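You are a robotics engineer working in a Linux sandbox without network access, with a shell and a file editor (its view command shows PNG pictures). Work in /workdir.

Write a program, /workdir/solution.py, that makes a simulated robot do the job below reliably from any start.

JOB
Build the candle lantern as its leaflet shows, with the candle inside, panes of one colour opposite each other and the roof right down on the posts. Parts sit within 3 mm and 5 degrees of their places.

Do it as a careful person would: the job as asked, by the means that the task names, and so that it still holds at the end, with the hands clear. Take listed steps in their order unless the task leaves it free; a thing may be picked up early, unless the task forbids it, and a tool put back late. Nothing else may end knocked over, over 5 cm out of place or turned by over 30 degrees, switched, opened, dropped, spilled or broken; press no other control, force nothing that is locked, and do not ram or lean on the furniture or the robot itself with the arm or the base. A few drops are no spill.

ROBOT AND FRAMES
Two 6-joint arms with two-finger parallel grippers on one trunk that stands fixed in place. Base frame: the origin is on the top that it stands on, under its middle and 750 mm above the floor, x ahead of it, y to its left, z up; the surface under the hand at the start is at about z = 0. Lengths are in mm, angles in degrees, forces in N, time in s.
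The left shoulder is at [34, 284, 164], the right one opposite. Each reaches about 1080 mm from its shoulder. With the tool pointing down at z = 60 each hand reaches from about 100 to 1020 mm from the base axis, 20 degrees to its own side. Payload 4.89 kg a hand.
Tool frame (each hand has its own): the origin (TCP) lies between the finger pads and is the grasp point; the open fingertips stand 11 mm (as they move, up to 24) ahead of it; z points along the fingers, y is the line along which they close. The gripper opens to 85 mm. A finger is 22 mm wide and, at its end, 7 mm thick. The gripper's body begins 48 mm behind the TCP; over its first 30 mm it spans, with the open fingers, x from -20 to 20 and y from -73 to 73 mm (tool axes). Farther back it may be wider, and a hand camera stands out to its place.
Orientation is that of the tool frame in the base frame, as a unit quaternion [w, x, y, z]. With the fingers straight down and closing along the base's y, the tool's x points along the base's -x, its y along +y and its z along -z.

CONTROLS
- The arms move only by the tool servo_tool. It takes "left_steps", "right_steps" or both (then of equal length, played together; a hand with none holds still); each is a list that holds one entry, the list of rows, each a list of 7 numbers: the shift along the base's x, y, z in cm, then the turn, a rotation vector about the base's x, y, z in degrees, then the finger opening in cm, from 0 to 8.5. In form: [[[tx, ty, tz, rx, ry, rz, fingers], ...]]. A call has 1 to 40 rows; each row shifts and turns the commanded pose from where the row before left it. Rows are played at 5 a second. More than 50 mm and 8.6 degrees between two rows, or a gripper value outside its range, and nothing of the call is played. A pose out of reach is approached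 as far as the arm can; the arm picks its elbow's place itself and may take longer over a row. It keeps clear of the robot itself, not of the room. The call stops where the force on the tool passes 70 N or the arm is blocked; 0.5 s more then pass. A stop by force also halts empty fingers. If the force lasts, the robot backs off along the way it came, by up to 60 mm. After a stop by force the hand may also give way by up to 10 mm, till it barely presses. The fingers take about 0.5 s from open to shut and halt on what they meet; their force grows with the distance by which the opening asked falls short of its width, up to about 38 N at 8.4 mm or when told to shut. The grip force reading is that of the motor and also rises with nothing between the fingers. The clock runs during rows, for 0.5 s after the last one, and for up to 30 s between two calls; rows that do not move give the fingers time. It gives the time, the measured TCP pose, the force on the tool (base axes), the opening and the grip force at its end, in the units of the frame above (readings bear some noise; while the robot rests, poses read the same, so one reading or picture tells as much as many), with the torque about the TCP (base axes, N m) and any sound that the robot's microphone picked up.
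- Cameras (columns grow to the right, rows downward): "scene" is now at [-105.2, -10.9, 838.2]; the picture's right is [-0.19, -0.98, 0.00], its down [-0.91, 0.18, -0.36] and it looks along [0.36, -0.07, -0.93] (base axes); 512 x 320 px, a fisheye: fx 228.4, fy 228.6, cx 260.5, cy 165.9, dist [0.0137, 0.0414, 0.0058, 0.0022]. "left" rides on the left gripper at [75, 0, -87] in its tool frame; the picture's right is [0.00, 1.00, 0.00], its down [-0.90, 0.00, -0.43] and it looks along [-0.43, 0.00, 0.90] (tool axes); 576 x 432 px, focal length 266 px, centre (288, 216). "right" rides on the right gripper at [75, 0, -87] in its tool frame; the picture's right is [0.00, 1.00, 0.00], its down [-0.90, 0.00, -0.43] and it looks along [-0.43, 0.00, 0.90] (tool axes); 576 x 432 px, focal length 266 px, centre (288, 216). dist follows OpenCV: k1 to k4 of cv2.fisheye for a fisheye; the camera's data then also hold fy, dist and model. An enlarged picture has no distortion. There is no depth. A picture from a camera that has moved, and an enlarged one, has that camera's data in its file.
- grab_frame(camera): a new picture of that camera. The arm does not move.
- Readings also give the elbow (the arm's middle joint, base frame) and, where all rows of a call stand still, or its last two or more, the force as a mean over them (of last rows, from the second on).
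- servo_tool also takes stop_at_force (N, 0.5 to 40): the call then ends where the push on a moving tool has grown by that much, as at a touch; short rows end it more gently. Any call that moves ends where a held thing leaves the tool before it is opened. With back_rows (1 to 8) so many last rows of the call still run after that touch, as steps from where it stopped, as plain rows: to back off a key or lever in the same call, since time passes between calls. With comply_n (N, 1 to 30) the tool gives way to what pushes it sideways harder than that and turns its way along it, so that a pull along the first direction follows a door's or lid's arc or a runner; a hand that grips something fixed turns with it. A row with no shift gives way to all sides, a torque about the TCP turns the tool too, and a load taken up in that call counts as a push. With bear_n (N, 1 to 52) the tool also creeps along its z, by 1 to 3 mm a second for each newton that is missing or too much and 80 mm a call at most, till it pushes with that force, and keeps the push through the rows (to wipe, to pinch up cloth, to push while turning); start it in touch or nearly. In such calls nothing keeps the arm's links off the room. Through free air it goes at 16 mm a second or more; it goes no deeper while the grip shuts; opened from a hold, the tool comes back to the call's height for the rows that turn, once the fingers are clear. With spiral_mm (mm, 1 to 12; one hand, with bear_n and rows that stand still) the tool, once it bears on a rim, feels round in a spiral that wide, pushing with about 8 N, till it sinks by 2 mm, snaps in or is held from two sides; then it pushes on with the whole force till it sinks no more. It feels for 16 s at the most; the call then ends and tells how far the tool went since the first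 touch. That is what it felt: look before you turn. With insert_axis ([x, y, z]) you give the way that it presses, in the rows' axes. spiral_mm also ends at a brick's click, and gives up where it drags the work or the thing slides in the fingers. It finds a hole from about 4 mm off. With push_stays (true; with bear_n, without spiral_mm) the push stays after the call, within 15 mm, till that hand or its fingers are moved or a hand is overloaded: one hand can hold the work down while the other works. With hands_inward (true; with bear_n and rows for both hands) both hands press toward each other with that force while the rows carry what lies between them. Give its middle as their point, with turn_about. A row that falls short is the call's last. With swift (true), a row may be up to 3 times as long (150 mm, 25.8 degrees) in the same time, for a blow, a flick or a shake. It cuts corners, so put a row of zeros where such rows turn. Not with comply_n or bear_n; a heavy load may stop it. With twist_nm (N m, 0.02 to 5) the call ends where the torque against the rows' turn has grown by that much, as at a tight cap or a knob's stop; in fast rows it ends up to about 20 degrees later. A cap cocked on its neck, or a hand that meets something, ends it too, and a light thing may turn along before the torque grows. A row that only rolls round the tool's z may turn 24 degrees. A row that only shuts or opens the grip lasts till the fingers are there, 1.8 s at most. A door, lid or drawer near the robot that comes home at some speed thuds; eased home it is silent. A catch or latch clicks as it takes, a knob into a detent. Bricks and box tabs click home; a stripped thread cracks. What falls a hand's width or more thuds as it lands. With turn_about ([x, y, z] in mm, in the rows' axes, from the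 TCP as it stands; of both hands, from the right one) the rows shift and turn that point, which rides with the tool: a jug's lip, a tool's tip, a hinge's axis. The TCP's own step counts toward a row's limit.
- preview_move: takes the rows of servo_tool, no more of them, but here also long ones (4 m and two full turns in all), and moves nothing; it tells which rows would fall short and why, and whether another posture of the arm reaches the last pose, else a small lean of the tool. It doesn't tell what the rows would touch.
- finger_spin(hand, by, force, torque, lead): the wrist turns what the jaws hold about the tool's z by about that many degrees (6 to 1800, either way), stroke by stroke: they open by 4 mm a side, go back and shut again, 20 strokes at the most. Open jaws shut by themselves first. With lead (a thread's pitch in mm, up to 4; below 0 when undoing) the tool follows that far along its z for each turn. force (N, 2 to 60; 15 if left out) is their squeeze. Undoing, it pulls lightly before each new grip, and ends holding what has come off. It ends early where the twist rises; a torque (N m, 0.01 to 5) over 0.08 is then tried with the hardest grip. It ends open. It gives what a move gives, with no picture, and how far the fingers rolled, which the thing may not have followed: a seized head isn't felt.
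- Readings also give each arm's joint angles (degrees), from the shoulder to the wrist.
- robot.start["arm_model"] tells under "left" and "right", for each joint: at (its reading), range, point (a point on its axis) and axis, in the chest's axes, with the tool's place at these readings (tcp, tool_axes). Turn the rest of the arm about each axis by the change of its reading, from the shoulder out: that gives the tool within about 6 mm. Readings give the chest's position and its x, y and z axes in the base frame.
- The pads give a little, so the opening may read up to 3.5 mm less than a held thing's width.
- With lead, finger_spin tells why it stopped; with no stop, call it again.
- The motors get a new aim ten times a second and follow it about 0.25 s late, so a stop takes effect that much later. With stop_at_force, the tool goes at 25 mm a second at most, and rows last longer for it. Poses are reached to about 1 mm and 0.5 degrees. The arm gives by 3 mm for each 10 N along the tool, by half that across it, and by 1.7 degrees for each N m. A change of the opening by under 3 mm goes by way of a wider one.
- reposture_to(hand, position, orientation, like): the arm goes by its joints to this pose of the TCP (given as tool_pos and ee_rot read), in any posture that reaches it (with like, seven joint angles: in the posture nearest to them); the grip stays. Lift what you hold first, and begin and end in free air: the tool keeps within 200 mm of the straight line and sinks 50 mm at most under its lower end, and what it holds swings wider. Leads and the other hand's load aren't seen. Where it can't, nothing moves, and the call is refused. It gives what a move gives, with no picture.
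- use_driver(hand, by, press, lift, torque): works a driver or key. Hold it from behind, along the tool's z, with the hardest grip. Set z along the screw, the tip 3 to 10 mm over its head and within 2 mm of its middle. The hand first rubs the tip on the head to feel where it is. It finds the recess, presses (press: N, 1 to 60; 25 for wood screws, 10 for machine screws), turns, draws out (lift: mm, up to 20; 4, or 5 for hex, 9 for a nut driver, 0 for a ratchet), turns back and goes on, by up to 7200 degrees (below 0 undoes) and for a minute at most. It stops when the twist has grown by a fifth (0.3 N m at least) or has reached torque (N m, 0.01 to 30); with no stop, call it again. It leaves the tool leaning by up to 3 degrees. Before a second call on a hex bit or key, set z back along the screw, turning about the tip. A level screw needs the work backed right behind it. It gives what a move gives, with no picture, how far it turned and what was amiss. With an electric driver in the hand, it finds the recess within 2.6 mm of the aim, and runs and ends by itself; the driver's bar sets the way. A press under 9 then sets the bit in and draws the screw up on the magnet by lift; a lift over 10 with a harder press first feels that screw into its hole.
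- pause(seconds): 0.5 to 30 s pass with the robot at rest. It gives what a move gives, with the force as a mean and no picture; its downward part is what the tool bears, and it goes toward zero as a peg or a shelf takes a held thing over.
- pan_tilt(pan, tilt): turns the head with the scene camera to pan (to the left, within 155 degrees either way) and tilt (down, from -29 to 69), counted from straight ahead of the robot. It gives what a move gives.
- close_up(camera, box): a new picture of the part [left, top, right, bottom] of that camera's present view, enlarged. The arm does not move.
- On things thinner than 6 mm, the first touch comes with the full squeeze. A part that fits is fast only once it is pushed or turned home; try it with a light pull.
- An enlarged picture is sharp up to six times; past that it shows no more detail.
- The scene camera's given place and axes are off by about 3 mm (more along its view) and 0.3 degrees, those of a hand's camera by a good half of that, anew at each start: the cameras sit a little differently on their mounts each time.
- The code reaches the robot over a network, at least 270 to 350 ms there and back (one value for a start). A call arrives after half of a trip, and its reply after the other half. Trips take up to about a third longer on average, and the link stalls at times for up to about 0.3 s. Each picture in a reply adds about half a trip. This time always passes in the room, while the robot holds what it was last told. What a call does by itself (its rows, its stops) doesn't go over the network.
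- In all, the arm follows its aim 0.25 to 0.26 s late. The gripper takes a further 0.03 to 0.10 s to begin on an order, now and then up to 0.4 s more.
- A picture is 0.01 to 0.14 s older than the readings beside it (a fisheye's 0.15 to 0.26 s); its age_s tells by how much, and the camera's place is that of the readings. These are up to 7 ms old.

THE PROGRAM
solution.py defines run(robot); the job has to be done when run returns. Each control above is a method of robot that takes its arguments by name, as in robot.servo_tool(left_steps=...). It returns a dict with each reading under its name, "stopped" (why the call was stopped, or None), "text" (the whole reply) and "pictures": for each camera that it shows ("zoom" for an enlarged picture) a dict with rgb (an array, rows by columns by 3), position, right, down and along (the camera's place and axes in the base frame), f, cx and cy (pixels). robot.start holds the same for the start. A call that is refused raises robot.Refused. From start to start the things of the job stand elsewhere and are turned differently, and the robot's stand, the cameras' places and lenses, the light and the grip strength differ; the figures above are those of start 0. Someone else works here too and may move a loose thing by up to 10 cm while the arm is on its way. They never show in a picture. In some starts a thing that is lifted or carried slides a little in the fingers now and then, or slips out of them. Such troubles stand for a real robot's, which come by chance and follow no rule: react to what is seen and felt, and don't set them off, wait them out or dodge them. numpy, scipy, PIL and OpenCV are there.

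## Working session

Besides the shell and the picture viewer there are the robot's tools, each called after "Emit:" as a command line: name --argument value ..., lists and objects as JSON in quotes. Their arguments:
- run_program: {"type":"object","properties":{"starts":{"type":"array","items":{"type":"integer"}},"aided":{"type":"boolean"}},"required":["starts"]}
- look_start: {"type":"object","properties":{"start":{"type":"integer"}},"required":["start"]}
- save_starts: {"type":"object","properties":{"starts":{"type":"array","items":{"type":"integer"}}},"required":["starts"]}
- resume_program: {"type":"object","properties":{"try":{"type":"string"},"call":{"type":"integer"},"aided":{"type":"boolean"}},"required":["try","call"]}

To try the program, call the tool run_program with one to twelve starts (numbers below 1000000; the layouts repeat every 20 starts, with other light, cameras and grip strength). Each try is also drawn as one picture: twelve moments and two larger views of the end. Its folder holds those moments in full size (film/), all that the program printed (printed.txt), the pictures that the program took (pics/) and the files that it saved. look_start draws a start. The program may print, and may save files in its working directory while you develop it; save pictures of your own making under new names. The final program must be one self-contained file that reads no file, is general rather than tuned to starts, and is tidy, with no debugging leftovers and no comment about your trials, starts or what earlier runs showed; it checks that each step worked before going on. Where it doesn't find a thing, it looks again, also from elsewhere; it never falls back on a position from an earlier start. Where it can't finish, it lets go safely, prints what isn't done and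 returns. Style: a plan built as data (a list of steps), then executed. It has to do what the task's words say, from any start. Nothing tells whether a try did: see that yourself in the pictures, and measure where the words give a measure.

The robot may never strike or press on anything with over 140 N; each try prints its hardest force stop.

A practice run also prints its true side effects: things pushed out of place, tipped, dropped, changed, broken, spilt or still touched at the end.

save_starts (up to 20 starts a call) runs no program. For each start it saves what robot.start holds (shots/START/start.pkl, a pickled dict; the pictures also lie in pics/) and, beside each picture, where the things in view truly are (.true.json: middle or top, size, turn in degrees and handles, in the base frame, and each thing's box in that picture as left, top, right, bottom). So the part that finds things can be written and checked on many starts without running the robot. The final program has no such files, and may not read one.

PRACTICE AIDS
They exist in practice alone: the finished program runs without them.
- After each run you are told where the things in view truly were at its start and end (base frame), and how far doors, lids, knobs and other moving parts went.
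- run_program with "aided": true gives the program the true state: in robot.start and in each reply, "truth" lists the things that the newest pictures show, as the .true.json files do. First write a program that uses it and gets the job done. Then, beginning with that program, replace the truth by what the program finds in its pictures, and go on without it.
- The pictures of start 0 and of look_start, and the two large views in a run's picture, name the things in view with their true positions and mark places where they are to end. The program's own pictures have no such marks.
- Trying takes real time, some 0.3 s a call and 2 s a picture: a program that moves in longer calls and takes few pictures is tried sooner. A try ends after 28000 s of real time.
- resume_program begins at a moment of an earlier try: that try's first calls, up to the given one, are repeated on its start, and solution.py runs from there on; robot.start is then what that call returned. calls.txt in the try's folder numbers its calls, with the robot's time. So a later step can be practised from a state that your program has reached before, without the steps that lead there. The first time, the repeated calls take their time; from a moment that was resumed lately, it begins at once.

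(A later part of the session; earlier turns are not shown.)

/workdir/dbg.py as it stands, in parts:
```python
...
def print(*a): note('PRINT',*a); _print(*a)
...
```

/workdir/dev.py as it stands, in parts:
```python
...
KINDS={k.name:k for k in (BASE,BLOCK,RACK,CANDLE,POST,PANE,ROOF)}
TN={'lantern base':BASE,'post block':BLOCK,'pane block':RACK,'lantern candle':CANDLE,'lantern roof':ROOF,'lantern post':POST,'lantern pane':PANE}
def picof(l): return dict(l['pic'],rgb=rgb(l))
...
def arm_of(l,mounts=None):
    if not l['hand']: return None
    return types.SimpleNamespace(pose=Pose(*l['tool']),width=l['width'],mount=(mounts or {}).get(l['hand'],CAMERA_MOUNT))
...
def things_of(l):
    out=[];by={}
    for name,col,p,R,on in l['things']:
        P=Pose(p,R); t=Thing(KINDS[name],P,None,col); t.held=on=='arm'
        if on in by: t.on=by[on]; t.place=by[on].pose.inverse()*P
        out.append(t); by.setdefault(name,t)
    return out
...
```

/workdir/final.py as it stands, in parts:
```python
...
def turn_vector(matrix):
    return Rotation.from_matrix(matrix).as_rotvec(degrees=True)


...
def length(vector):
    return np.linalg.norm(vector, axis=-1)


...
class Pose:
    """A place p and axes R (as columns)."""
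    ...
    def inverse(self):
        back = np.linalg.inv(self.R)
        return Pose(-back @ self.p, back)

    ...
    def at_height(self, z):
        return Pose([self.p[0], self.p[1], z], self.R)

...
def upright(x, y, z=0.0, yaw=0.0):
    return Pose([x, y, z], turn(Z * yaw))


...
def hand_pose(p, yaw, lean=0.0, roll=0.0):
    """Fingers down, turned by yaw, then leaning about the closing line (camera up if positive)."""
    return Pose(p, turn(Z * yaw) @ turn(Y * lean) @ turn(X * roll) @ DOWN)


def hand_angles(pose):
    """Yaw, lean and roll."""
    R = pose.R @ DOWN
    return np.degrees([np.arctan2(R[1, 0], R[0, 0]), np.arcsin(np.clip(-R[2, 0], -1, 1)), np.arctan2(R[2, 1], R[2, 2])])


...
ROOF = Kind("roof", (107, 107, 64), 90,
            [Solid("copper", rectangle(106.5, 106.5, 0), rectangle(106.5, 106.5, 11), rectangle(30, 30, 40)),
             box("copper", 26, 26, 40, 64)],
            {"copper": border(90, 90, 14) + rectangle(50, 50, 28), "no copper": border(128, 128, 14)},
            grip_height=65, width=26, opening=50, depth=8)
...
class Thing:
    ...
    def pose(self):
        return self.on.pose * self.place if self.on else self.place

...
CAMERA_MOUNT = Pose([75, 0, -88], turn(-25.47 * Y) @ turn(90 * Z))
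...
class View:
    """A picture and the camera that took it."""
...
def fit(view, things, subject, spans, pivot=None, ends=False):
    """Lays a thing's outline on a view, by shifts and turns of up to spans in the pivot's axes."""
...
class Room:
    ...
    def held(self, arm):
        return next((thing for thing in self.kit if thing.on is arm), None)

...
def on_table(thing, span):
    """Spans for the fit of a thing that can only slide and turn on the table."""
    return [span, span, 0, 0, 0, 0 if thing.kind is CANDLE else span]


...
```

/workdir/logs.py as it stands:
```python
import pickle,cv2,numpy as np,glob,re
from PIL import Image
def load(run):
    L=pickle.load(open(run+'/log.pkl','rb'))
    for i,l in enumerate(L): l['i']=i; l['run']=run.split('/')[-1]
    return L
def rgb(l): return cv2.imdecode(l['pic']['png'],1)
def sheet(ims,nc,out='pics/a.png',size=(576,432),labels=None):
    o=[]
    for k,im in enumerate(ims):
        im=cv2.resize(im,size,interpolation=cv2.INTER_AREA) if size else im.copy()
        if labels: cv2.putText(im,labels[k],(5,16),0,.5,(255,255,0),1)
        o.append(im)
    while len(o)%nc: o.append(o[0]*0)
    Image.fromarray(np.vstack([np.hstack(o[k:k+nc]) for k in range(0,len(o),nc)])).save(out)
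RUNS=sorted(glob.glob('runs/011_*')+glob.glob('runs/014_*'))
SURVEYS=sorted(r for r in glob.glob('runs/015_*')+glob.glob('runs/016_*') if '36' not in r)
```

```bash
cd /workdir; cat src/a_geom.py src/c_edges.py; grep -n "roof" runs/034_start1019/notes.txt | tail -20
```

```text
"""Builds the candle lantern as its leaflet shows: candle, four posts, amber panes, blue panes, roof.

The kit is found in the cameras' pictures, roughly by its colours and then exactly by its outlines. For each step
of PLAN an arm, a hold and a clear way are chosen. The part is taken, looked at in the fingers, felt into its seat
and looked at again. After any trouble the table is surveyed anew and the step is repeated.
"""
import heapq
import itertools
from contextlib import contextmanager
from dataclasses import dataclass
from functools import cache

import cv2
import numpy as np
from scipy.optimize import least_squares
from scipy.spatial import ConvexHull
from scipy.spatial.transform import Rotation

# ---------------------------------------------------------------- frames (mm, degrees)

X, Y, Z = np.eye(3)
DOWN = np.diag([-1.0, 1.0, -1.0])


class Trouble(Exception):
    """A step did not go as it should; it may be tried again."""


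def turn(vector):
    """Rotation matrix of a rotation vector."""
    return cv2.Rodrigues(np.radians(np.array(vector, float)))[0]


def turn_vector(matrix):
    return Rotation.from_matrix(matrix).as_rotvec(degrees=True)


def wrap(angle, period=360.0):
    return (angle + period / 2) % period - period / 2


def length(vector):
    return np.linalg.norm(vector, axis=-1)


def unit(vector):
    return vector / np.maximum(length(vector), 1e-9)[..., None]


class Pose:
    """A place p and axes R (as columns)."""

    def __init__(self, p=(0, 0, 0), R=np.eye(3)):
        self.p, self.R = np.array(p, float), np.array(R, float)

    def __call__(self, points):
        return np.asarray(points, float) @ self.R.T + self.p

    def __mul__(self, other):
        return Pose(self(other.p), self.R @ other.R)

    def inverse(self):
        back = np.linalg.inv(self.R)
        return Pose(-back @ self.p, back)

    def shifted(self, by):
        return Pose(self.p + by, self.R)

    def at_height(self, z):
        return Pose([self.p[0], self.p[1], z], self.R)

    def nudged(self, step):
        """The pose after a shift and a turn (six numbers) in its own axes."""
        return self * Pose(step[:3], turn(step[3:]))

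    @property
    def yaw(self):
        return np.degrees(np.arctan2(self.R[1, 0] - self.R[0, 1], self.R[0, 0] + self.R[1, 1]))


def upright(x, y, z=0.0, yaw=0.0):
    return Pose([x, y, z], turn(Z * yaw))


def angle_between(a, b):
    return np.degrees(np.arccos(np.clip(((a.R * b.R).sum() - 1) / 2, -1, 1)))


def hand_pose(p, yaw, lean=0.0, roll=0.0):
    """Fingers down, turned by yaw, then leaning about the closing line (camera up if positive)."""
    return Pose(p, turn(Z * yaw) @ turn(Y * lean) @ turn(X * roll) @ DOWN)


def hand_angles(pose):
    """Yaw, lean and roll."""
    R = pose.R @ DOWN
    return np.degrees([np.arctan2(R[1, 0], R[0, 0]), np.arcsin(np.clip(-R[2, 0], -1, 1)), np.arctan2(R[2, 1], R[2, 2])])

# ---------------------------------------------------------------- measuring by outlines

CAMERA_MOUNT = Pose([75, 0, -88], turn(-25.47 * Y) @ turn(90 * Z))
MOUNT_DOUBT = np.array([2, 2, 2, 0.25, 0.25, 0.25])
WIDE_OPEN = 85.0
BRIGHT, WARM, RED = np.array([[1 / 3, 1 / 3, 1 / 3], [1, 0, -1], [1, -1, 0]])
# For each stuff: the mix of log colours that steps up by 1 or more at its outline, except against these.
CUES = {"dark": (-BRIGHT / 0.25, ("hole", "hand")),
        "hole": (-BRIGHT / 0.2, ("dark", "hand")),
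        "wood": (WARM / 0.25, ("dark", "hole", "amber", "copper")),
        "copper": ((WARM + RED) / 0.6, ("amber",)),
        "wax": ((WARM + BRIGHT) / 0.25, ("wood", "amber", "copper")),
        "amber": (WARM / 0.2, ("copper",)),
        "blue": (-WARM / 0.2, ())}


def fingertip(opening):
    return 24 - 13 * (opening / WIDE_OPEN) ** 2


def gripper(opening):
    """The gripper's shape, in the tool's axes."""
    half, tip = opening / 2, fingertip(opening)
    finger = [(22, half, half + 7.5, tip), (23, half, half + 19, tip - 38)]
    links = [(39, half + 1, half + 16, tip - 44), (40, 6, 20, -82), (26, half + 18, half + 37, tip - 52),
             (26, 40, 62, -90)]
    solids = [Solid("hand", *(rectangle(wide, outer - inner, z, (0, side * (inner + outer) / 2))
                              for wide, inner, outer, z in rings)) for side in (1, -1) for rings in (finger, links)]
    return Kind("gripper", (40, 146, 100), 180, solids + [box("hand", 75, 80, -140, -78)])


class View:
    """A picture and the camera that took it."""

    def __init__(self, picture, arm=None):
        self.logs = np.log(picture["rgb"].astype(np.float32) + 15)
        self.size = np.array(self.logs.shape[1::-1])
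        self.f, self.centre = picture["f"], np.array([picture["cx"], picture["cy"]]) - 0.5
        self.camera = Pose(picture["position"], np.transpose([picture[axis] for axis in ("right", "down", "along")]))
        self.hand, self.slopes = [], {}
        if arm:
            self.tool, self.camera = arm.pose, arm.pose * arm.mount
            self.hand = [Thing(gripper(arm.width), arm.pose)]

    def project(self, points, camera=None):
        local = (camera or self.camera).inverse()(points)
        return local[..., :2] / np.maximum(local[..., 2:], 1) * self.f + self.centre

    def shows(self, pixels, margin=4):
        return ((pixels > margin) & (pixels < self.size - 1 - margin)).all(-1)

    def cast(self, pixels, things):
        """The distance and the stuff of what is seen at each pixel."""
        rays = unit(np.column_stack([(pixels - self.centre) / self.f, np.ones(len(pixels))])) @ self.camera.R.T
        distances, stuffs = [np.full(len(pixels), 1e4)], ["table"]
        for thing in things + self.hand:
            pose = thing.pose
            eye, local = pose.inverse()(self.camera.p), rays @ pose.R
            for solid in thing.kind.solids:
                facing = solid.planes[:, :3] @ local.T + 1e-12
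                reach = -(solid.planes[:, :3] @ eye + solid.planes[:, 3])[:, None] / facing
                enter, leave = np.where(facing < 0, reach, 0).max(0), np.where(facing > 0, reach, 1e4).min(0)
                distances.append(np.where(enter < leave, enter, np.inf))
                stuffs.append(thing.colour or solid.stuff)
        return np.min(distances, 0), np.array(stuffs)[np.argmin(distances, 0)]

    def steps(self, edges, pixels, blur):
        """The step in each edge point's cue, into its solid, at these pixels (trial, point, 2)."""
        found = np.zeros(pixels.shape[:2])
        for stuff in set(edges.stuffs):
            if (stuff, blur) not in self.slopes:
                cue = cv2.GaussianBlur(self.logs @ CUES[stuff][0].astype(np.float32), (0, 0), blur)
                slopes = [cv2.Scharr(cue, -1, *order) for order in ((1, 0), (0, 1))]
                self.slopes[stuff, blur] = np.dstack(slopes) * np.float32(np.hypot(blur, 1.2) * 2.5 / 32)
            own = edges.stuffs == stuff
            slope = cv2.remap(self.slopes[stuff, blur], pixels[:, own].astype(np.float32), None, cv2.INTER_CUBIC)
            found[:, own] = -(slope * edges.normals[own]).sum(-1)
        return found


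class Edges:
    """Points of a thing's outline, and of what stands on it, that a view should show."""

    def __init__(self, view, things, subject, ends=False):
        """With ends: only the outline's upper and lower end in the picture, and each counts as much."""
        points, normals, stuffs = [np.zeros((0, 3))], [np.zeros((0, 2))], []
        for thing in [subject] + [thing for thing in things if thing.on is subject and thing.kind is POST]:
            for solid in thing.kind.solids:
                stuff, corners = thing.colour or solid.stuff, thing.pose(solid.corners)
                if stuff not in CUES or view.camera.inverse()(corners)[:, 2].min() < 20:
                    continue
                pixels = view.project(corners)
                hull = cv2.convexHull(pixels.astype(np.float32), returnPoints=False)[:, 0]
                for a, b in zip(hull, np.roll(hull, -1)):
                    along = pixels[b] - pixels[a]
                    count = int(min(length(along), 400) / (3 if ends else 5) + 0.75)
                    shares = (np.arange(count) + 0.5) / max(count, 1)
                    points.append(corners[a] + np.outer(shares, corners[b] - corners[a]))
                    normals.append(np.tile(unit(along)[::-1] * [1, -1], (count, 1)))
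                    stuffs += [stuff] * count
        points, normals, stuffs = np.vstack(points), np.vstack(normals), np.array(stuffs, str)
        pixels = view.project(points)
        (_, distance), (inside, outside) = (np.split(part, 2) for part in
                                            view.cast(np.vstack([pixels - normals, pixels + 3 * normals]), things))
        keep = view.shows(pixels) & (inside == stuffs) & (outside != stuffs)
        keep &= distance > length(points - view.camera.p) - 10
        for stuff, (_, rivals) in CUES.items():
            keep &= (stuffs != stuff) | ~np.isin(outside, rivals)
        if ends:
            keep &= np.abs(normals[:, 1]) > 0.7
        self.view, self.normals, self.stuffs = view, normals[keep], stuffs[keep]
        group = (self.normals[:, 1] > 0).astype(int) * ends
        self.shares = 1 / np.bincount(group, minlength=1)[group] / max(len(set(group)), 1)
        self.points = subject.pose.inverse()(points[keep])
        play = np.where(self.stuffs == "dark", 0.9, 0.4)        # the posts stand loosely in their sockets
        self.slack = np.maximum(1, play * view.f / length(points[keep] - view.camera.p))

    def match(self, pose, reach=3.0):
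        """Finds the picture's edge next to each point, and how clear it is."""
        offsets = np.arange(-reach, reach + 0.01, 0.2)
        pixels = self.view.project(pose(self.points)) + np.outer(offsets, self.slack)[..., None] * self.normals
        steps = self.view.steps(self, pixels, 1.0)
        self.found = pixels[steps.argmax(0), np.arange(len(self.points))]
        self.strengths = np.maximum(steps.max(0), 0) * (np.abs(offsets[steps.argmax(0)]) < reach - 0.1)
        self.weights = np.minimum(self.strengths, 1)

    def misses(self, pose, camera=None):
        return ((self.view.project(pose(self.points), camera) - self.found) * self.normals).sum(1) / self.slack


@dataclass
class Fit:
    pose: Pose
    support: float = 0          # the share of the outline that is where it should be
    contrast: float = 0         # the same, with each point counted by how stark its edge is
    edges: Edges = None


def fit(view, things, subject, spans, pivot=None, ends=False):
    """Lays a thing's outline on a view, by shifts and turns of up to spans in the pivot's axes."""
    kept, start = subject.place, subject.pose
    pivot = pivot or start
    axes = np.diag(np.array(spans, float))[np.nonzero(spans)]

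    def pose_at(shares):
        return pivot.nudged(shares @ axes) * pivot.inverse() * start

    shares, scales, stride = np.zeros(len(axes)), np.ones(len(axes)), np.inf
    while True:
        subject.place = kept * start.inverse() * pose_at(shares)
        edges = Edges(view, things, subject, ends)
        subject.place = kept
        if len(edges.points) < (2 if ends else 12):
            return Fit(start)
        if stride <= 1.5:
            break
        pixels = view.project(pose_at(shares)(edges.points))
        drifts = np.array([view.project(pose_at(shares + axis)(edges.points)) - pixels for axis in np.diag(scales)])
        reaches = np.maximum(length(drifts).max(1), 1)
        stride = max(1, (np.prod(2 * reaches) * max(len(pixels), 30) / 150000) ** (1 / len(axes)))
        counts = np.ceil(reaches / stride).astype(int)
        grid = np.array(list(itertools.product(*(np.linspace(-1, 1, 2 * count + 1) for count in counts))))
        steps = view.steps(edges, pixels + np.tensordot(grid, drifts, 1), max(1, round(0.5 * stride)))
        trials = shares + grid * scales
        scores = np.tanh(np.maximum(steps, -0.5) / 2.5) @ edges.shares - 0.08 * (trials ** 2).sum(1)
        shares = np.clip(trials[scores.argmax()], -2, 2)
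        scales *= np.minimum(1.3 / counts, 0.7)
    worth = np.sqrt(edges.shares * min(len(edges.shares), 4 if ends else 100))
    for reach in (3.0, 2.0):
        edges.match(pose_at(shares), reach)
        shares = least_squares(lambda x: np.append(edges.misses(pose_at(x)) * edges.weights * worth, x), shares,
                               bounds=(-2.5, 2.5), loss="soft_l1", f_scale=0.7, xtol=1e-3).x
    pose = pose_at(shares)
    shares = edges.shares * (np.abs(edges.misses(pose)) < 1.5)
    return Fit(pose, (edges.weights > 0.5) @ shares, np.tanh(edges.strengths / 2.5) @ shares, edges)


def adjust_mount(mount, fits):
    """The camera's place on the tool, and the pose of a thing on the table, from fits of it in several views."""
    def pose_at(x):
        return fits[0].pose.at_height(0).nudged([x[6], x[7], 0, 0, 0, x[8]])

    def misses(x):
        return np.concatenate([x[:6] / MOUNT_DOUBT * 2] + [
            edges.misses(pose_at(x), edges.view.tool * mount.nudged(x[:6])) * edges.weights
            for edges in (one.edges for one in fits)])

    x = least_squares(misses, least_squares(misses, np.zeros(9)).x, loss="soft_l1", f_scale=0.7).x
    return mount.nudged(x[:6]), pose_at(x)


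1:[2 t=13] survey [-540.1  736. ] [('base', [408.0, -40.0], 56), ('lock', [406.0, 241.0], 67), ('rack', [315.0, -226.0], 111), ('ndle', [280.0, -34.0], 6), ('roof', [184.0, 163.0], 75)] ['a', 'b', 'b', 'a']
112:[71 t=643] TAKE roof right [183.8 162.7] [75. -0.  0.] h 65.0
113:[72 t=651]  track take roof [1.0, 1.0] 210 moved 1.3 err [-0.3  0.5  0. ] yaw -0.2 tilt 0
114:[73 t=662]  confirm roof 0.9 0.4
115:[74 t=667]  confirm roof 0.9 1.0
116:[75 t=671]  slideL roof lean 0 true [-0.2  0.4  0.6] tilt 0 fit [ 0.  -0.2] 0.8 used 0.0 w 26.2
117:[76 t=678]  slide roof lean 0 true [-0.3  0.5 -0.7] tilt 0 fit [-0.  -0.2] 0.6 used 0.0 w 26.2
118:[77 t=686]  slide roof lean 0 true [-0.3  0.4 -0.3] tilt 0 fit [-0.  -0.2] 0.6 used 0.0 w 26.2
119:[77 t=698]  insert roof [ 1.2 -0.2  0.3] [-0.4  0.   0.2]
120:[78 t=706]  check roof 1.0 [0.9 1.2 0.5] err [-0.6 -0.7  0. ] yaw 0.2 tilt 0
```

```bash
cd /workdir; cat src/e_room.py; cat dev.py | head -60
```

```text
# ---------------------------------------------------------------- room to move

CLUTTER_HEIGHT = 140        # whatever else is on the table may be this high, and twice that well beyond the kit
HALF_REACH = 540            # so much room is taken to be ahead of the robot
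TRUNK = [Thing(Kind("trunk", (150, 60, 110), 180, [box("robot", 150, 60, 0, 110)]), upright(3, 0)),
         Thing(Kind("mast", (90, 40, 900), 180, [box("robot", 90, 40, 0, 300)]), upright(-65, 0))]
# Places for an idle arm: heading towards the other arm, reach, height.
RESTS = [(0, 400, 400), (-12, 400, 400), (-35, 400, 400), (0, 380, 620), (20, 380, 620), (40, 380, 620),
         (55, 330, 660)]
# Where the robot itself is in the way of a straight lift, the lift leans to one of these sides.
SLANTS = [turn(Z * angle) @ X * 60 for angle in range(0, 360, 45)]


def least_gap(centres, radii, other_centres, other_radii):
    gaps = length(centres[:, :, None] - other_centres[:, None]) - radii[:, None] - other_radii
    return gaps.min((1, 2))


@dataclass(eq=False)
class Leg:
    """Poses of one arm that lie close together, as above a part and at it."""
    arm: Arm
    poses: list
    carried: np.ndarray
    cost: float = 0
    floor: float = CLUTTER_HEIGHT
    part: Thing = None
    note: object = None
    lift: tuple = None          # its start, its height and the balls of the loaded hand


class Room:
    """What is known to be free, and ways through it."""

    def __init__(self, robot):
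        self.robot = robot
        self.arms = left, right = [Arm(robot, "left"), Arm(robot, "right")]
        self.base, block, rack = Thing(BASE), Thing(BLOCK), Thing(RACK)
        self.kit = [self.base, block, rack, Thing(CANDLE), Thing(ROOF)]
        self.kit += [Thing(POST, seat, block) for seat in BLOCK_SOCKETS]
        self.kit += [Thing(PANE, seat, rack) for seat in RACK_SLOTS]
        centres, radii = zip(*(arm.balls([arm.pose], hand_balls(arm.opening))[:2] for arm in self.arms))
        centres, radii = np.hstack(centres)[0], np.hstack(radii)
        self.front = max(HALF_REACH, (centres[:, 0] + radii).max())
        self.sides = [min(right.foot[1] - 120, (centres[:, 1] - radii).min() - 10),
                      max(left.foot[1] + 120, (centres[:, 1] + radii).max() + 10)]

    @property
    def things(self):
        return [thing for thing in self.kit if thing.found]

    def held(self, arm):
        return next((thing for thing in self.kit if thing.on is arm), None)

    def free_seats(self, kind):
        """Pairs of a holder and an empty seat in it for this kind of part."""
        return [(holder, seat) for holder in self.things for seat in SEATS.get((holder.kind, kind), [])
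                if all(length(thing.pose.p - holder.pose(seat.p)) > 1 for thing in self.things)]

    def nearest_foot(self, thing):
        """The level vector to the thing from the nearer of the arms' feet."""
        return min(((thing.pose.p - arm.foot) * [1, 1, 0] for arm in self.arms), key=length)

    def other(self, arm):
        return self.arms[arm is self.arms[0]]

    @staticmethod
    def rests(arm):
        return [arm.aim] + [arm.pose_in([-arm.side * heading, reach, z, 0, 0, 0]) for heading, reach, z in RESTS]

    def carried(self, arm):
        """Balls of the hand as it is now, with what it holds."""
        held = self.held(arm)
        return self.hand_with(held.kind, held.place) if held else hand_balls(arm.opening)

    def now(self, arm):
        """What a way for this arm has to allow for: its loaded hand and the other arm's pose."""
        return self.carried(arm), self.other(arm).aim

    @staticmethod
    def hand_with(kind, place):
        balls = kind.balls()
        return np.vstack([hand_balls(kind.width), np.column_stack([place(balls[:, :3]), balls[:, 3]])])

    def gaps(self, arm, poses, carried, floor=CLUTTER_HEIGHT, ignore=None):
        """For each pose the spare room (mm) to the surroundings, and that to the arm itself."""
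        centres, radii, link, possible = arm.balls(poses, carried)
        far = max([thing.pose.p[0] for thing in self.things if not thing.on], default=0)
        x, y, z = np.moveaxis(centres, -1, 0)
        ground = np.select([link <= UPPER, link <= WRIST], [-100, CLUTTER_HEIGHT], floor)
        gaps = [max(self.front, far + 150) - x, y - self.sides[0] - 8, self.sides[1] - y - 8,
                z - ground - CLUTTER_HEIGHT * np.clip((x - far - 120) / 100, 0, 1)]
        gaps += [part.distance(centres) - 8 for part in TRUNK]
        gaps += [thing.distance(centres) - np.where((link > SHOULDER) & (radii > 20), 8, 1)
                 for thing in self.things if thing is not ignore and not isinstance(thing.on, Arm)]
        own = [least_gap(centres[:, near], radii[near], centres[:, far], radii[far]) - spare for near, far, spare
               in ((link <= UPPER, link >= WRIST, 10), (link == FORE, link == HAND, 0))]
        return np.where(possible, [(np.min(gaps, 0) - radii).min(1), np.min(own, 0)], -100)

    def gaps_between(self, arm, poses, carried, other_pose):
        other = self.other(arm)
        return least_gap(*arm.balls(poses, carried)[:2], *other.balls([other_pose], self.carried(other))[:2]) - 5

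    def routes(self, arm, start, goal, carried, other_pose, ignore=None):
        """Clear ways from start to goal. Those that keep well off the robot come first."""
        def gaps(poses):
            outer, own = self.gaps(arm, poses, carried, ignore=ignore)
            return np.array([outer, np.minimum(own, self.gaps_between(arm, poses, carried, other_pose))])

        ends = gaps([start, goal])
        if ends[:, 1].min() < 0:
            return
        needed = np.minimum(ends.min(1) - 1, [0, 30])
        first, last = arm.stance(start), arm.stance(goal)
        top = max(first[2], last[2])
        ways = itertools.chain(
            [[]], ([start.at_height(z), goal.at_height(z)] for z in (top, top + 60)),
            ([arm.pose_in([at[0], reach, max(top, 280) + rise, *(first[3:] + last[3:]) / 2]) for at in stops]
             for rise in (0, 150) for reach in (450, 380, 520) for stops in ([(first + last) / 2], [first, last])),
            ([rest] for rest in self.rests(arm)[1:4]))
        tight = []
        for way in ways:
            spare = gaps(arm.path(start, way + [goal])).min(1)
            if (spare >= needed).all():
                yield way + [goal]
            elif (spare >= np.minimum(needed, 0)).all():
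                tight.append(way + [goal])
        yield from tight

    def route(self, *ends_and_surroundings):
        return next(self.routes(*ends_and_surroundings), None)

    def tops(self, arm, start, height, carried, other_pose, ignore=None):
        """The upper ends of clear straight ways between the start and that height, the upright one first."""
        @cache
        def spare(top):
            poses = arm.path(start, [top], 20)
            outer, own = self.gaps(arm, poses, carried, 0, ignore).min(1)
            return min(own, self.gaps_between(arm, poses, carried, other_pose).min(), own if top is plumb else outer)

        plumb = start.at_height(max(height, start.p[2]))
        if spare(plumb) >= 0:
            yield plumb
        yield from (top for top in sorted(map(plumb.shifted, SLANTS), key=spare, reverse=True) if spare(top) >= 0)

    def above(self, arm, pose, height):
        """A pose at that height to go down from to this one."""
        return next(self.tops(arm, pose, height, *self.now(arm)), pose.at_height(height))

    def rise(self, arm, *heights):
        """Takes the hand up to the first of the heights that has a clear way, else to the last."""
        tops = (top for height in heights for top in self.tops(arm, arm.aim, height, *self.now(arm)))
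        least = arm.aim.at_height(max(heights[-1], arm.aim.p[2]))
        arm.move(next((top for top in tops if arm.reaches([top])), least), step=25)

    def go_if_clear(self, arm, goal):
        way = next(filter(arm.reaches, self.routes(arm, arm.aim, goal, *self.now(arm))), None)
        return way is not None and arm.move(*way, rest=3)

    def travel(self, arm, goal):
        if not self.go_if_clear(arm, goal):
            raise Trouble(f"no clear way for the {arm.name} arm")

    def spread(self, heading, reach, z, lean):
        """Takes both arms to this stance, as far as there is a clear way."""
        goals = {arm: arm.pose_in([-arm.side * heading, reach, z, 0, lean, 0]) for arm in self.arms}
        for arm in self.arms * 2:
            if arm.aim is not goals[arm]:
                self.go_if_clear(arm, goals[arm])

    def clearing(self, arm, rest):
        """The way by which this arm steps aside, if it has to, and then the other's way to its rest; or None."""
        other = self.other(arm)
        if rest is other.aim:
            return [], []
        for aside in self.rests(arm):
            second = self.route(other, other.aim, rest, self.carried(other), aside)
            first = [] if aside is arm.aim else second and self.route(arm, arm.aim, aside, *self.now(arm))
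            if second and first is not None:
                return first, second
        return None

    def accepts(self, leg, first, second):
        """Whether there is a way to the leg after this clearing, and the robot itself finds it in reach."""
        arm, other = leg.arm, self.other(leg.arm)
        aside, rest = (first or [arm.aim])[-1], (second or [other.aim])[-1]
        third = self.route(arm, aside, leg.poses[0], hand_balls(0), rest)
        if third is None:
            return False
        first, second = arm.path(arm.aim, first, 300, 60), other.path(other.aim, second, 300, 60)
        third = arm.path(aside, third + leg.poses[1:], 150, 45)
        return in_reach(self.robot, {arm: first + [aside] * len(second) + third,
                                     other: [other.aim] * len(first) + second + [rest] * len(third)})

    def joins(self, legs, rest):
        """Whether the loaded hand has a clear way up from each leg and over to the next."""
        legs = [leg for leg in legs if leg.lift]
        tops = [next(self.tops(leg.arm, *leg.lift, rest, leg.part), None) for leg in legs]
        return all(tops) and all(self.route(leg.arm, start, goal, leg.lift[-1], rest, leg.part)
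                                 for leg, start, goal in zip(legs, tops, tops[1:]))

    def choose(self, options):
        """Of these tuples of legs the cheapest that has room, and the clearing for it; or None."""
        rests = {self.other(arm): [pose for pose in self.rests(arm) if pose is arm.aim
                                   or self.gaps(arm, [pose], self.carried(arm))[0, 0] >= 0] for arm in self.arms}

        @cache
        def prices(leg):
            """What it costs to be short of room, for each rest of the other arm."""
            outer, own = self.gaps(leg.arm, leg.poses, leg.carried, leg.floor, leg.part).min(1)
            found = np.full(len(rests[leg.arm]), np.inf)
            for k, rest in enumerate(rests[leg.arm] if min(outer, own) >= 0 else []):
                spare = min(own, self.gaps_between(leg.arm, leg.poses, leg.carried, rest).min())
                if spare >= 0:
                    found[k] = max(0, 40 - spare) + max(0, 4 - outer) + 1.5 * k
            return found

        clearing = cache(self.clearing)
        accepted = cache(lambda leg, rest: clearing(leg.arm, rest) and self.accepts(leg, *clearing(leg.arm, rest)))
        queue = [(sum(leg.cost for leg in legs), index, -1) for index, legs in enumerate(options)]
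        heapq.heapify(queue)
        while queue:
            cost, index, k = heapq.heappop(queue)
            legs = options[index]
            arm = legs[0].arm
            if k < 0:
                if all(np.isfinite(prices(leg)).any() for leg in legs):
                    for k, price in enumerate(sum(prices(leg) for leg in legs)):
                        if np.isfinite(price):
                            heapq.heappush(queue, (cost + price, index, k))
            elif all(accepted(leg, rests[arm][k]) for leg in legs) and self.joins(legs, rests[arm][k]):
                return legs, *clearing(arm, rests[arm][k])
        return None

    def arrange(self, options):
        """Chooses among the tuples of legs and gets the other arm out of the way. Gives the legs, or None."""
        choice = self.choose(options)
        if options and not choice:
            self.spread(*RESTS[0], 0)
            choice = self.choose(options)
        if not choice:
            return None
        legs, *ways = choice
        for arm, way in zip((legs[0].arm, self.other(legs[0].arm)), ways):
            if way:
                arm.move(*way, rest=3)
        return legs
import glob,time
for f in sorted(glob.glob('src/[a-i]_*.py')): exec(open(f).read())
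from logs import *
KINDS={k.name:k for k in (BASE,BLOCK,RACK,CANDLE,POST,PANE,ROOF)}
TN={'lantern base':BASE,'post block':BLOCK,'pane block':RACK,'lantern candle':CANDLE,'lantern roof':ROOF,'lantern post':POST,'lantern pane':PANE}
def picof(l): return dict(l['pic'],rgb=rgb(l))
import types
def arm_of(l,mounts=None):
    if not l['hand']: return None
    return types.SimpleNamespace(pose=Pose(*l['tool']),width=l['width'],mount=(mounts or {}).get(l['hand'],CAMERA_MOUNT))
def view_of(l,mounts=None): return View(picof(l),arm_of(l,mounts))
def things_of(l):
    out=[];by={}
    for name,col,p,R,on in l['things']:
        P=Pose(p,R); t=Thing(KINDS[name],P,None,col); t.held=on=='arm'
        if on in by: t.on=by[on]; t.place=by[on].pose.inverse()*P
        out.append(t); by.setdefault(name,t)
    return out
def truth_pose(l,kind,near):
    c=[t for t in l['truth'] if TN.get(t['name']) is kind]
    if not c: return None
    t=min(c,key=lambda t:length(np.array(t['centre'][:2])-near[:2]))
    return upright(*t['centre'][:2],t['foot_top_z'][0],t['yaw'])
def draw(l,f,gamma=.6):
    im=(255*(rgb(l)/255.)**gamma).astype(np.uint8); e=f.edges
    if e is None: return im
    m=e.misses(f.pose)
    for uv,w,d in zip(e.view.project(f.pose(e.points)),e.weights,m):
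        cv2.circle(im,tuple(int(round(c)) for c in uv),1,(0,255,0) if w>.5 and abs(d)<1.5 else (255,0,255),-1)
    return im
def mounts_of(L,verbose=False):
    M={}
    for h in('left','right'):
        C=[l for l in L if l['tag']=='cal' and l['hand']==h]
        if not C: continue
        M[h]=CAMERA_MOUNT; T=things_of(C[0]); p0=T[0].pose
        for span in (8,2):
            F=[fit(view_of(l,M),T,T[0],[span,span,0,0,0,span*.6]) for l in C]
            M[h],T[0].place=adjust_mount(CAMERA_MOUNT,F); d=CAMERA_MOUNT.inverse()*M[h]; p=T[0].place
        if verbose:
            print(L[0]['run'],h,np.round([f.support for f in F],2),np.round(d.p,1),np.round(turn_vector(d.R),2),'base',np.round(p.p-p0.p,2)[:2],round(p.yaw-p0.yaw,2),
                 [round(float(np.median(abs(f.edges.misses(p,f.edges.view.tool*M[h])))),2) for f in F])
    return M
import os
def all_mounts(redo=False):
    if redo or not os.path.exists('mounts.pkl'):
        pickle.dump({r:{h:(m.p,m.R) for h,m in mounts_of(load(r),True).items()} for r in RUNS},open('mounts.pkl','wb'))
    return {r:{h:Pose(*m) for h,m in M.items()} for r,M in pickle.load(open('mounts.pkl','rb')).items()}
def truth_things(L):
    d={}
    for l in L:
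        for t in l['truth']: d.setdefault(t['name'],{})[tuple(t['centre'])]=t
    T={k:list(v.values()) for k,v in d.items()}; tp=lambda t: upright(*t['centre'][:2],0,t['yaw'])
    mean=lambda n: upright(*np.mean([t['centre'][:2] for t in T[n]],0),0,T[n][0]['yaw'])
    base=Thing(BASE,tp(T['lantern base'][0])); block=Thing(BLOCK,mean('lantern post'))
    rack=Thing(RACK,tp(T['pane block'][0]) if 'pane block' in T else mean('lantern pane'))
    return [base,block,rack,Thing(CANDLE,tp(T['lantern candle'][0])),Thing(ROOF,tp(T['lantern roof'][0]))]+[Thing(POST,s,block) for s in BLOCK_SOCKETS]+[Thing(PANE,s,rack,c) for s,c in zip(RACK_SLOTS,('amber','blue','blue','amber'))]
ST=pickle.load(open('shots/0/start.pkl','rb'))
def arms_of(l):
    A=[Arm(types.SimpleNamespace(start=ST),n) for n in('left','right')]
```

```bash
cd /workdir; cat > t42.py <<'E'
from dev import *
import json,sys
from PIL import Image
run='runs/033_start1019/pics/'
def pic(n):
    f=glob.glob(run+f'{n}_*.json')[0]; d=json.load(open(f)); d['rgb']=np.array(Image.open(f[:-5]+'.png').convert('RGB')); return d
def view(n,width=26.2):
    d=pic(n); cam=Pose(d['position'],np.transpose([d[a] for a in('right','down','along')]))
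    arm=types.SimpleNamespace(pose=cam*CAMERA_MOUNT.inverse(),width=width,mount=CAMERA_MOUNT)
    return View(d,arm),arm
if __name__=='__main__':
    v,arm=view(443,50); roof=Thing(ROOF,upright(184,164,0,76)); f=fit(v,[roof],roof,on_table(roof,4)); print(f.support,f.pose.p,f.pose.yaw,arm.pose.p,hand_angles(arm.pose))
    roof.place=upright(*f.pose.p[:2],0,hand_angles(arm.pose)[0])
    grip=roof.pose.inverse()*arm.pose
    place0=hand_pose(grip.p*[1,0,1],0,hand_angles(grip)[1]).inverse()
    ims=[]
    for n in (447,452,457,470,523,534,538,548,596,620,625,693,755,780,783):
        v,arm=view(n); part=Thing(ROOF,place0,arm); part.taken=place0.p[2]
        fits=[]
        for slide in range(0,37,6):
            part.place=place0.at_height(part.taken+slide)
            fits.append(fit(v,[part],part,[0,0,3.5,0,0,0],arm.pose,ends=True))
        print(n,np.round(arm.pose.p,1),[(round(arm.pose.inverse()(f.pose.p)[2]-part.taken,1),round(float(f.support),2),round(float(f.contrast),2)) for f in fits[:4]])
        part.place=place0.at_height(part.taken+6)
        g=fit(v,[part],part,[5,0,12,0,8,0],arm.pose); d=part.pose.inverse()*g.pose
        print('     6dof',round(g.support,2),np.round(arm.pose.inverse()(g.pose.p)-place0.p,1),np.round(turn_vector(d.R),1))
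E
python3 t42.py 2>&1 | sed 's/np.float64//g'
```

```text
0.7653631284916202 [182.57816926 164.77225301   0.        ] 76.00833219791576 [183.3364687  163.6691542   65.13703273] [7.59592801e+01 2.75898983e-01 4.01062107e-02]
447 [182.9 164.1  89.2] [((0.9), 0.81, 0.59), ((3.6), 0.45, 0.19), ((6.8), 0.25, 0.1), ((17.9), 0.0, 0.03)]
     6dof 0.68 [-2.1 -0.   0.5] [-0.  -2.5  0. ]
452 [403.7 -37.7 220.4] [((-2.3), 0.48, 0.39), ((6.9), 0.6, 0.51), ((12.1), 0.4, 0.21), ((14.1), 0.36, 0.2)]
     6dof 0.7 [-1.6 -0.   5.7] [ 0.  -2.8  0. ]
457 [405.6 -37.8 208.5] [((-2.3), 0.48, 0.4), ((6.9), 0.6, 0.51), ((12.4), 0.37, 0.21), ((14.1), 0.39, 0.22)]
     6dof 0.68 [-1.6 -0.   5.8] [-0.  -2.7 -0. ]
470 [405.6 -38.  208.2] [((-2.4), 0.48, 0.4), ((6.9), 0.58, 0.5), ((12.1), 0.4, 0.22), ((13.9), 0.38, 0.21)]
     6dof 0.71 [-1.6  0.   5.6] [ 0.  -2.8 -0. ]
523 [405.8 -37.9 207.6] [((-2.2), 0.48, 0.4), ((6.9), 0.59, 0.51), ((12.7), 0.4, 0.2), ((14.7), 0.4, 0.2)]
     6dof 0.7 [-1.6  0.   5.6] [ 0.  -2.8 -0. ]
534 [183.5 162.9 226.5] [((-2.4), 0.48, 0.41), ((6.9), 0.76, 0.58), ((9.8), 0.47, 0.19), ((13.0), 0.26, 0.09)]
     6dof 0.67 [-1.7  0.   6.7] [ 0.  -1.9 -0. ]
538 [182.8 163.9  87.7] [((-1.9), 0.48, 0.37), ((6.9), 0.56, 0.49), ((12.1), 0.47, 0.21), ((13.3), 0.47, 0.2)]
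     6dof 0.69 [-1.5  0.   6.4] [-0. -2.  0.]
548 [183.5 163.9  88.3] [((-2.1), 0.48, 0.38), ((6.9), 0.58, 0.5), ((11.9), 0.48, 0.21), ((13.0), 0.46, 0.19)]
     6dof 0.69 [-1.6  0.   6.5] [-0. -2.  0.]
596 [183.6 163.2  92.1] [((4.0), 0.48, 0.38), ((4.9), 0.49, 0.38), ((13.4), 0.52, 0.47), ((13.5), 0.52, 0.47)]
     6dof 0.69 [-1.4  0.  12.4] [-0.  -2.3  0. ]
620 [405.4 -39.2 225. ] [((3.4), 0.48, 0.4), ((4.3), 0.48, 0.4), ((13.4), 0.54, 0.48), ((18.3), 0.37, 0.21)]
     6dof 0.72 [-1.4  0.  11.1] [ 0.  -3.4  0. ]
625 [404.3 -39.2 210.1] [((3.4), 0.48, 0.39), ((4.3), 0.48, 0.4), ((13.3), 0.54, 0.48), ((18.1), 0.4, 0.18)]
     6dof 0.71 [-1.4 -0.  11.5] [ 0.  -3.1 -0. ]
693 [183.5 163.6 224.8] [((3.2), 0.48, 0.42), ((4.1), 0.48, 0.42), ((13.4), 0.54, 0.48), ((13.4), 0.53, 0.47)]
     6dof 0.7 [-1.5 -0.  12.9] [-0. -2. -0.]
755 [182.9 164.1  96.1] [((7.1), 0.48, 0.38), ((7.4), 0.48, 0.38), ((8.4), 0.48, 0.38), ((17.1), 0.52, 0.47)]
     6dof 0.67 [-1.4  0.  16. ] [ 0.  -2.4  0. ]
780 [404.6 -39.8 229.9] [((6.7), 0.48, 0.4), ((7.1), 0.48, 0.4), ((8.0), 0.48, 0.4), ((17.1), 0.53, 0.48)]
     6dof 0.68 [-1.4  0.  15.8] [-0.  -2.6 -0. ]
783 [405.3 -39.7 212.7] [((7.0), 0.48, 0.39), ((7.4), 0.48, 0.4), ((8.3), 0.48, 0.4), ((17.1), 0.52, 0.47)]
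     6dof 0.68 [-1.4 -0.  15.7] [-0.  -2.5  0. ]
```

```bash
cd /workdir; cat logs.py; ls runs/*/log.pkl | wc -l; ls runs/*/log.pkl | cut -d/ -f2 | cut -d_ -f1 | uniq -c | tr '\n' ' '; grep -h "slide.* roof" runs/*/notes.txt | awk '{print}' | wc -l; grep "slide.* roof" runs/*/notes.txt | grep -v "used 0.0" | cut -c1-190 | tail -40
```

```text
import pickle,cv2,numpy as np,glob,re
from PIL import Image
def load(run):
    L=pickle.load(open(run+'/log.pkl','rb'))
    for i,l in enumerate(L): l['i']=i; l['run']=run.split('/')[-1]
    return L
def rgb(l): return cv2.imdecode(l['pic']['png'],1)
def sheet(ims,nc,out='pics/a.png',size=(576,432),labels=None):
    o=[]
    for k,im in enumerate(ims):
        im=cv2.resize(im,size,interpolation=cv2.INTER_AREA) if size else im.copy()
        if labels: cv2.putText(im,labels[k],(5,16),0,.5,(255,255,0),1)
        o.append(im)
    while len(o)%nc: o.append(o[0]*0)
    Image.fromarray(np.vstack([np.hstack(o[k:k+nc]) for k in range(0,len(o),nc)])).save(out)
RUNS=sorted(glob.glob('runs/011_*')+glob.glob('runs/014_*'))
SURVEYS=sorted(r for r in glob.glob('runs/015_*')+glob.glob('runs/016_*') if '36' not in r)
107
      1 009       2 011       8 014      12 015       7 016       4 018      12 019      12 023      12 024      12 025      12 026      12 029       1 034 231
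runs/025_start121/notes.txt:[82 t=722]  slide roof lean 0 true [ 1.  -0.7  6.1] tilt 0 fit [-0.   7.8] 1.0 used 7.8 w 26.1
```

```bash
cd /workdir; cat > t43.py <<'E'
from dev import *
import sys
from multiprocessing import Pool
kind=KINDS[sys.argv[1]]; every=int(sys.argv[2])
def cases(run):
    L=load(run); out=[]
    for l in L:
        if l['tag'] not in('lift','put') or not l['hand']: continue
        T=things_of(l); held=[t for t in T if t.held]
        if not held or held[0].kind is not kind: continue
        part=held[0]; tr=[t for t in l['truth'] if TN.get(t['name']) is kind]
        if not tr: continue
        u=min(tr,key=lambda u:length(u['centre']-part.middle))
        if length(u['centre']-part.middle)>30: continue
        out.append((l,u))
    return out[::every]
def work(run):
    res=[]
    for l,u in cases(run):
        arm=arm_of(l,{l['hand']:Pose(*l['mount'])}); v=View(picof(l),arm)
        T=things_of(l); part=[t for t in T if t.held][0]
        e=((u['centre']-part.middle)@arm.pose.R)[2]
        kept=arm.pose.inverse()*part.pose; part.on=arm; z=kept.p[2]
        if abs(e)>2.5: z+=e
        for s in (0,4,7,10,15):
            part.taken=z-s; row={}
            for ends in (True,False):
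                fits=[]
                for slide in range(0,37,6):
                    part.place=kept.at_height(part.taken+slide)
                    fits.append(fit(v,T,part,[0,0,3.5,0,0,0],arm.pose,ends=ends))
                row[ends]=[(arm.pose.inverse()(f.pose.p)[2]-z,f.support,f.contrast) for f in fits]
            res.append((l['run'],l['i'],s,row))
    return res
if __name__=='__main__':
    runs=[r[:-8] for r in sorted(glob.glob('runs/02[3-9]_*/log.pkl'))]
    with Pool(2) as p: R=sum(p.map(work,runs),[])
    pickle.dump(R,open(f'/tmp/slide_{kind.name}.pkl','wb'))
E
cat > t44.py <<'E'
import pickle,sys,numpy as np
R=pickle.load(open(f'/tmp/slide_{sys.argv[1]}.pkl','rb')); print(len(R))
for ends in (True,False):
    for share in (.65,.8,.9,1):
        out=[]
        for s in (0,4,7,10,15):
            E=[]
            for run,i,s0,row in R:
                if s0!=s: continue
                F=row[ends]; f=next(o for o in F if o[2]>=share*max(q[2] for q in F))
                E.append(f[0] if f[1]>.45 else -s)
            E=np.array(E); out.append(f"s{s}: med {np.median(E):+.1f} >2.5:{(abs(E)>2.5).sum():3d} >5:{(abs(E)>5).sum():3d}")
        print(ends,share,' | '.join(out))
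E
time OMP_NUM_THREADS=1 python3 t43.py roof 1; python3 t44.py roof
```

```text
1030
True 0.65 s0: med +0.0 >2.5:  1 >5:  0 | s4: med -1.0 >2.5: 95 >5: 46 | s7: med -7.0 >2.5:163 >5:159 | s10: med -9.1 >2.5:170 >5:167 | s15: med -10.4 >2.5:171 >5:167
True 0.8 s0: med +0.0 >2.5:  3 >5:  2 | s4: med -0.7 >2.5: 90 >5: 41 | s7: med -6.9 >2.5:127 >5:124 | s10: med -7.7 >2.5:130 >5:127 | s15: med -8.0 >2.5:127 >5:124
True 0.9 s0: med +0.0 >2.5:  5 >5:  4 | s4: med -0.3 >2.5: 64 >5: 19 | s7: med -0.4 >2.5: 80 >5: 79 | s10: med -0.5 >2.5: 80 >5: 77 | s15: med -0.5 >2.5: 81 >5: 79
True 1 s0: med +0.0 >2.5:  5 >5:  4 | s4: med -0.3 >2.5: 60 >5: 16 | s7: med -0.3 >2.5: 66 >5: 65 | s10: med -0.3 >2.5: 69 >5: 65 | s15: med -0.3 >2.5: 69 >5: 65
False 0.65 s0: med -0.3 >2.5:  1 >5:  0 | s4: med -0.8 >2.5: 47 >5:  0 | s7: med -1.2 >2.5: 56 >5: 54 | s10: med -0.8 >2.5: 57 >5: 56 | s15: med -0.8 >2.5: 59 >5: 58
False 0.8 s0: med -0.3 >2.5:  1 >5:  0 | s4: med -0.8 >2.5: 47 >5:  0 | s7: med -1.1 >2.5: 50 >5: 48 | s10: med -0.8 >2.5: 47 >5: 46 | s15: med -0.8 >2.5: 47 >5: 46
False 0.9 s0: med -0.3 >2.5:  2 >5:  0 | s4: med -0.8 >2.5: 47 >5:  0 | s7: med -0.8 >2.5: 47 >5: 44 | s10: med -0.8 >2.5: 47 >5: 46 | s15: med -0.8 >2.5: 47 >5: 46
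False 1 s0: med -0.3 >2.5:  3 >5:  0 | s4: med -0.7 >2.5: 47 >5:  0 | s7: med -0.7 >2.5: 47 >5: 44 | s10: med -0.7 >2.5: 47 >5: 45 | s15: med -0.7 >2.5: 47 >5: 45
real	7m16.326s
user	12m19.060s
sys	0m3.830s
```

```bash
cd /workdir; cat > t45.py <<'E'
import pickle,sys,numpy as np
R=pickle.load(open(f'/tmp/slide_{sys.argv[1]}.pkl','rb'))
for run,i,s,row in R:
    if s!=7: continue
    F=row[False]; f=max(F,key=lambda o:o[2])
    if f[1]<=.45 or abs(f[0])>2.5: print(run,i,' '.join(f"({a:.1f} {b:.2f} {c:.2f})" for a,b,c in F[:4]))
E
python3 t45.py roof | head -50
```

```text
024_start136 89 (-3.0 0.51 0.39) (-3.0 0.52 0.40) (0.2 0.40 0.30) (9.8 0.18 0.10)
024_start136 90 (-6.8 0.07 0.05) (3.8 0.15 0.12) (7.5 0.20 0.15) (12.1 0.23 0.18)
024_start136 91 (-6.6 0.07 0.05) (3.7 0.15 0.12) (8.1 0.20 0.16) (11.6 0.24 0.18)
024_start136 92 (-5.5 0.08 0.06) (2.2 0.13 0.09) (7.9 0.20 0.15) (12.1 0.21 0.16)
024_start136 93 (-6.1 0.07 0.05) (2.5 0.12 0.09) (7.7 0.20 0.15) (12.3 0.23 0.17)
024_start136 94 (-5.7 0.09 0.06) (3.9 0.14 0.11) (7.8 0.21 0.16) (12.0 0.21 0.16)
024_start136 95 (-5.9 0.07 0.05) (1.4 0.11 0.08) (8.4 0.21 0.16) (12.0 0.23 0.17)
024_start136 96 (-5.6 0.08 0.06) (0.9 0.11 0.08) (8.0 0.20 0.15) (11.2 0.18 0.14)
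024_start136 97 (-4.8 0.09 0.06) (1.4 0.13 0.09) (8.5 0.20 0.15) (12.2 0.21 0.17)
024_start136 101 (-5.0 0.08 0.06) (1.7 0.13 0.09) (8.1 0.20 0.15) (12.2 0.24 0.18)
024_start136 102 (-5.5 0.07 0.05) (4.1 0.15 0.11) (7.8 0.20 0.15) (12.2 0.21 0.16)
024_start136 103 (-5.1 0.08 0.05) (1.6 0.11 0.08) (8.8 0.20 0.15) (12.0 0.21 0.16)
024_start136 104 (-4.8 0.09 0.06) (1.5 0.12 0.09) (8.3 0.20 0.15) (12.1 0.21 0.16)
024_start136 105 (-5.5 0.08 0.06) (1.4 0.11 0.08) (8.5 0.20 0.15) (11.9 0.23 0.18)
024_start136 106 (-5.6 0.07 0.05) (0.8 0.11 0.08) (8.3 0.20 0.15) (12.1 0.20 0.16)
024_start136 107 (-5.8 0.08 0.06) (1.9 0.13 0.09) (8.3 0.18 0.14) (12.3 0.20 0.16)
024_start136 108 (-6.1 0.07 0.05) (1.6 0.14 0.10) (8.6 0.20 0.16) (12.0 0.22 0.17)
024_start136 112 (-5.4 0.08 0.06) (1.6 0.13 0.09) (8.3 0.20 0.16) (12.2 0.24 0.18)
024_start136 113 (-4.8 0.09 0.06) (1.2 0.12 0.09) (8.3 0.20 0.15) (12.0 0.21 0.16)
024_start136 114 (-5.3 0.07 0.05) (2.0 0.13 0.09) (8.1 0.19 0.15) (12.0 0.21 0.17)
024_start136 115 (-5.6 0.08 0.06) (1.3 0.13 0.09) (8.5 0.20 0.15) (11.7 0.22 0.17)
024_start136 116 (-5.4 0.09 0.06) (1.5 0.13 0.09) (9.0 0.20 0.15) (12.1 0.21 0.17)
024_start136 117 (-5.6 0.08 0.06) (2.2 0.13 0.09) (8.5 0.20 0.15) (11.7 0.20 0.16)
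024_start136 118 (-6.4 0.08 0.05) (1.5 0.13 0.09) (9.6 0.21 0.16) (12.5 0.22 0.17)
024_start136 119 (-5.1 0.08 0.05) (2.2 0.13 0.09) (9.0 0.20 0.15) (12.3 0.22 0.17)
024_start136 123 (-5.9 0.07 0.05) (0.6 0.11 0.08) (9.3 0.21 0.16) (12.3 0.22 0.17)
024_start136 124 (-5.0 0.08 0.06) (1.5 0.12 0.09) (8.5 0.19 0.15) (12.4 0.22 0.17)
024_start136 125 (-4.9 0.08 0.06) (1.6 0.13 0.09) (9.5 0.21 0.16) (12.0 0.21 0.16)
024_start136 126 (-5.6 0.08 0.06) (0.8 0.13 0.09) (9.2 0.20 0.15) (11.9 0.21 0.16)
024_start136 127 (-5.0 0.09 0.06) (1.6 0.13 0.09) (8.4 0.20 0.16) (12.3 0.22 0.17)
024_start136 128 (-5.4 0.07 0.05) (0.7 0.12 0.08) (9.2 0.20 0.15) (12.4 0.22 0.17)
024_start136 129 (-5.7 0.07 0.05) (1.0 0.10 0.07) (9.4 0.20 0.15) (12.4 0.19 0.15)
024_start136 130 (-5.4 0.08 0.06) (0.7 0.13 0.09) (8.9 0.20 0.15) (11.9 0.21 0.16)
024_start136 134 (-5.5 0.07 0.05) (1.6 0.13 0.09) (8.8 0.20 0.15) (12.0 0.22 0.17)
024_start136 135 (-5.4 0.08 0.05) (1.4 0.13 0.09) (9.2 0.20 0.16) (12.1 0.20 0.16)
024_start136 136 (-5.3 0.09 0.06) (2.9 0.13 0.10) (8.9 0.21 0.16) (11.7 0.23 0.18)
024_start136 137 (-5.3 0.09 0.05) (2.0 0.13 0.09) (9.5 0.20 0.16) (12.1 0.20 0.15)
024_start136 138 (-5.3 0.06 0.05) (1.4 0.12 0.09) (8.8 0.18 0.14) (12.2 0.21 0.16)
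024_start136 139 (-5.5 0.08 0.05) (1.9 0.13 0.09) (8.2 0.18 0.14) (12.3 0.20 0.16)
024_start136 140 (-5.1 0.08 0.06) (1.1 0.13 0.09) (8.4 0.20 0.16) (11.8 0.22 0.17)
024_start136 141 (-5.2 0.09 0.06) (0.9 0.13 0.10) (8.8 0.20 0.16) (12.0 0.22 0.17)
025_start157 72 (-4.4 0.43 0.34) (-4.4 0.40 0.31) (4.7 0.50 0.31) (6.9 0.26 0.11)
025_start157 73 (-4.4 0.30 0.24) (-4.4 0.30 0.24) (4.4 0.47 0.29) (4.4 0.48 0.30)
025_start157 74 (-4.3 0.29 0.23) (-4.3 0.29 0.23) (4.4 0.45 0.30) (6.2 0.24 0.13)
026_start183 76 (-3.0 0.45 0.36) (-2.0 0.32 0.26) (0.5 0.39 0.33) (5.9 0.38 0.19)
029_start203 77 (-3.2 0.32 0.26) (0.3 0.44 0.35) (1.0 0.35 0.26) (12.3 0.14 0.09)
029_start203 78 (-3.2 0.31 0.26) (0.3 0.42 0.34) (1.0 0.34 0.26) (9.6 0.18 0.10)
```

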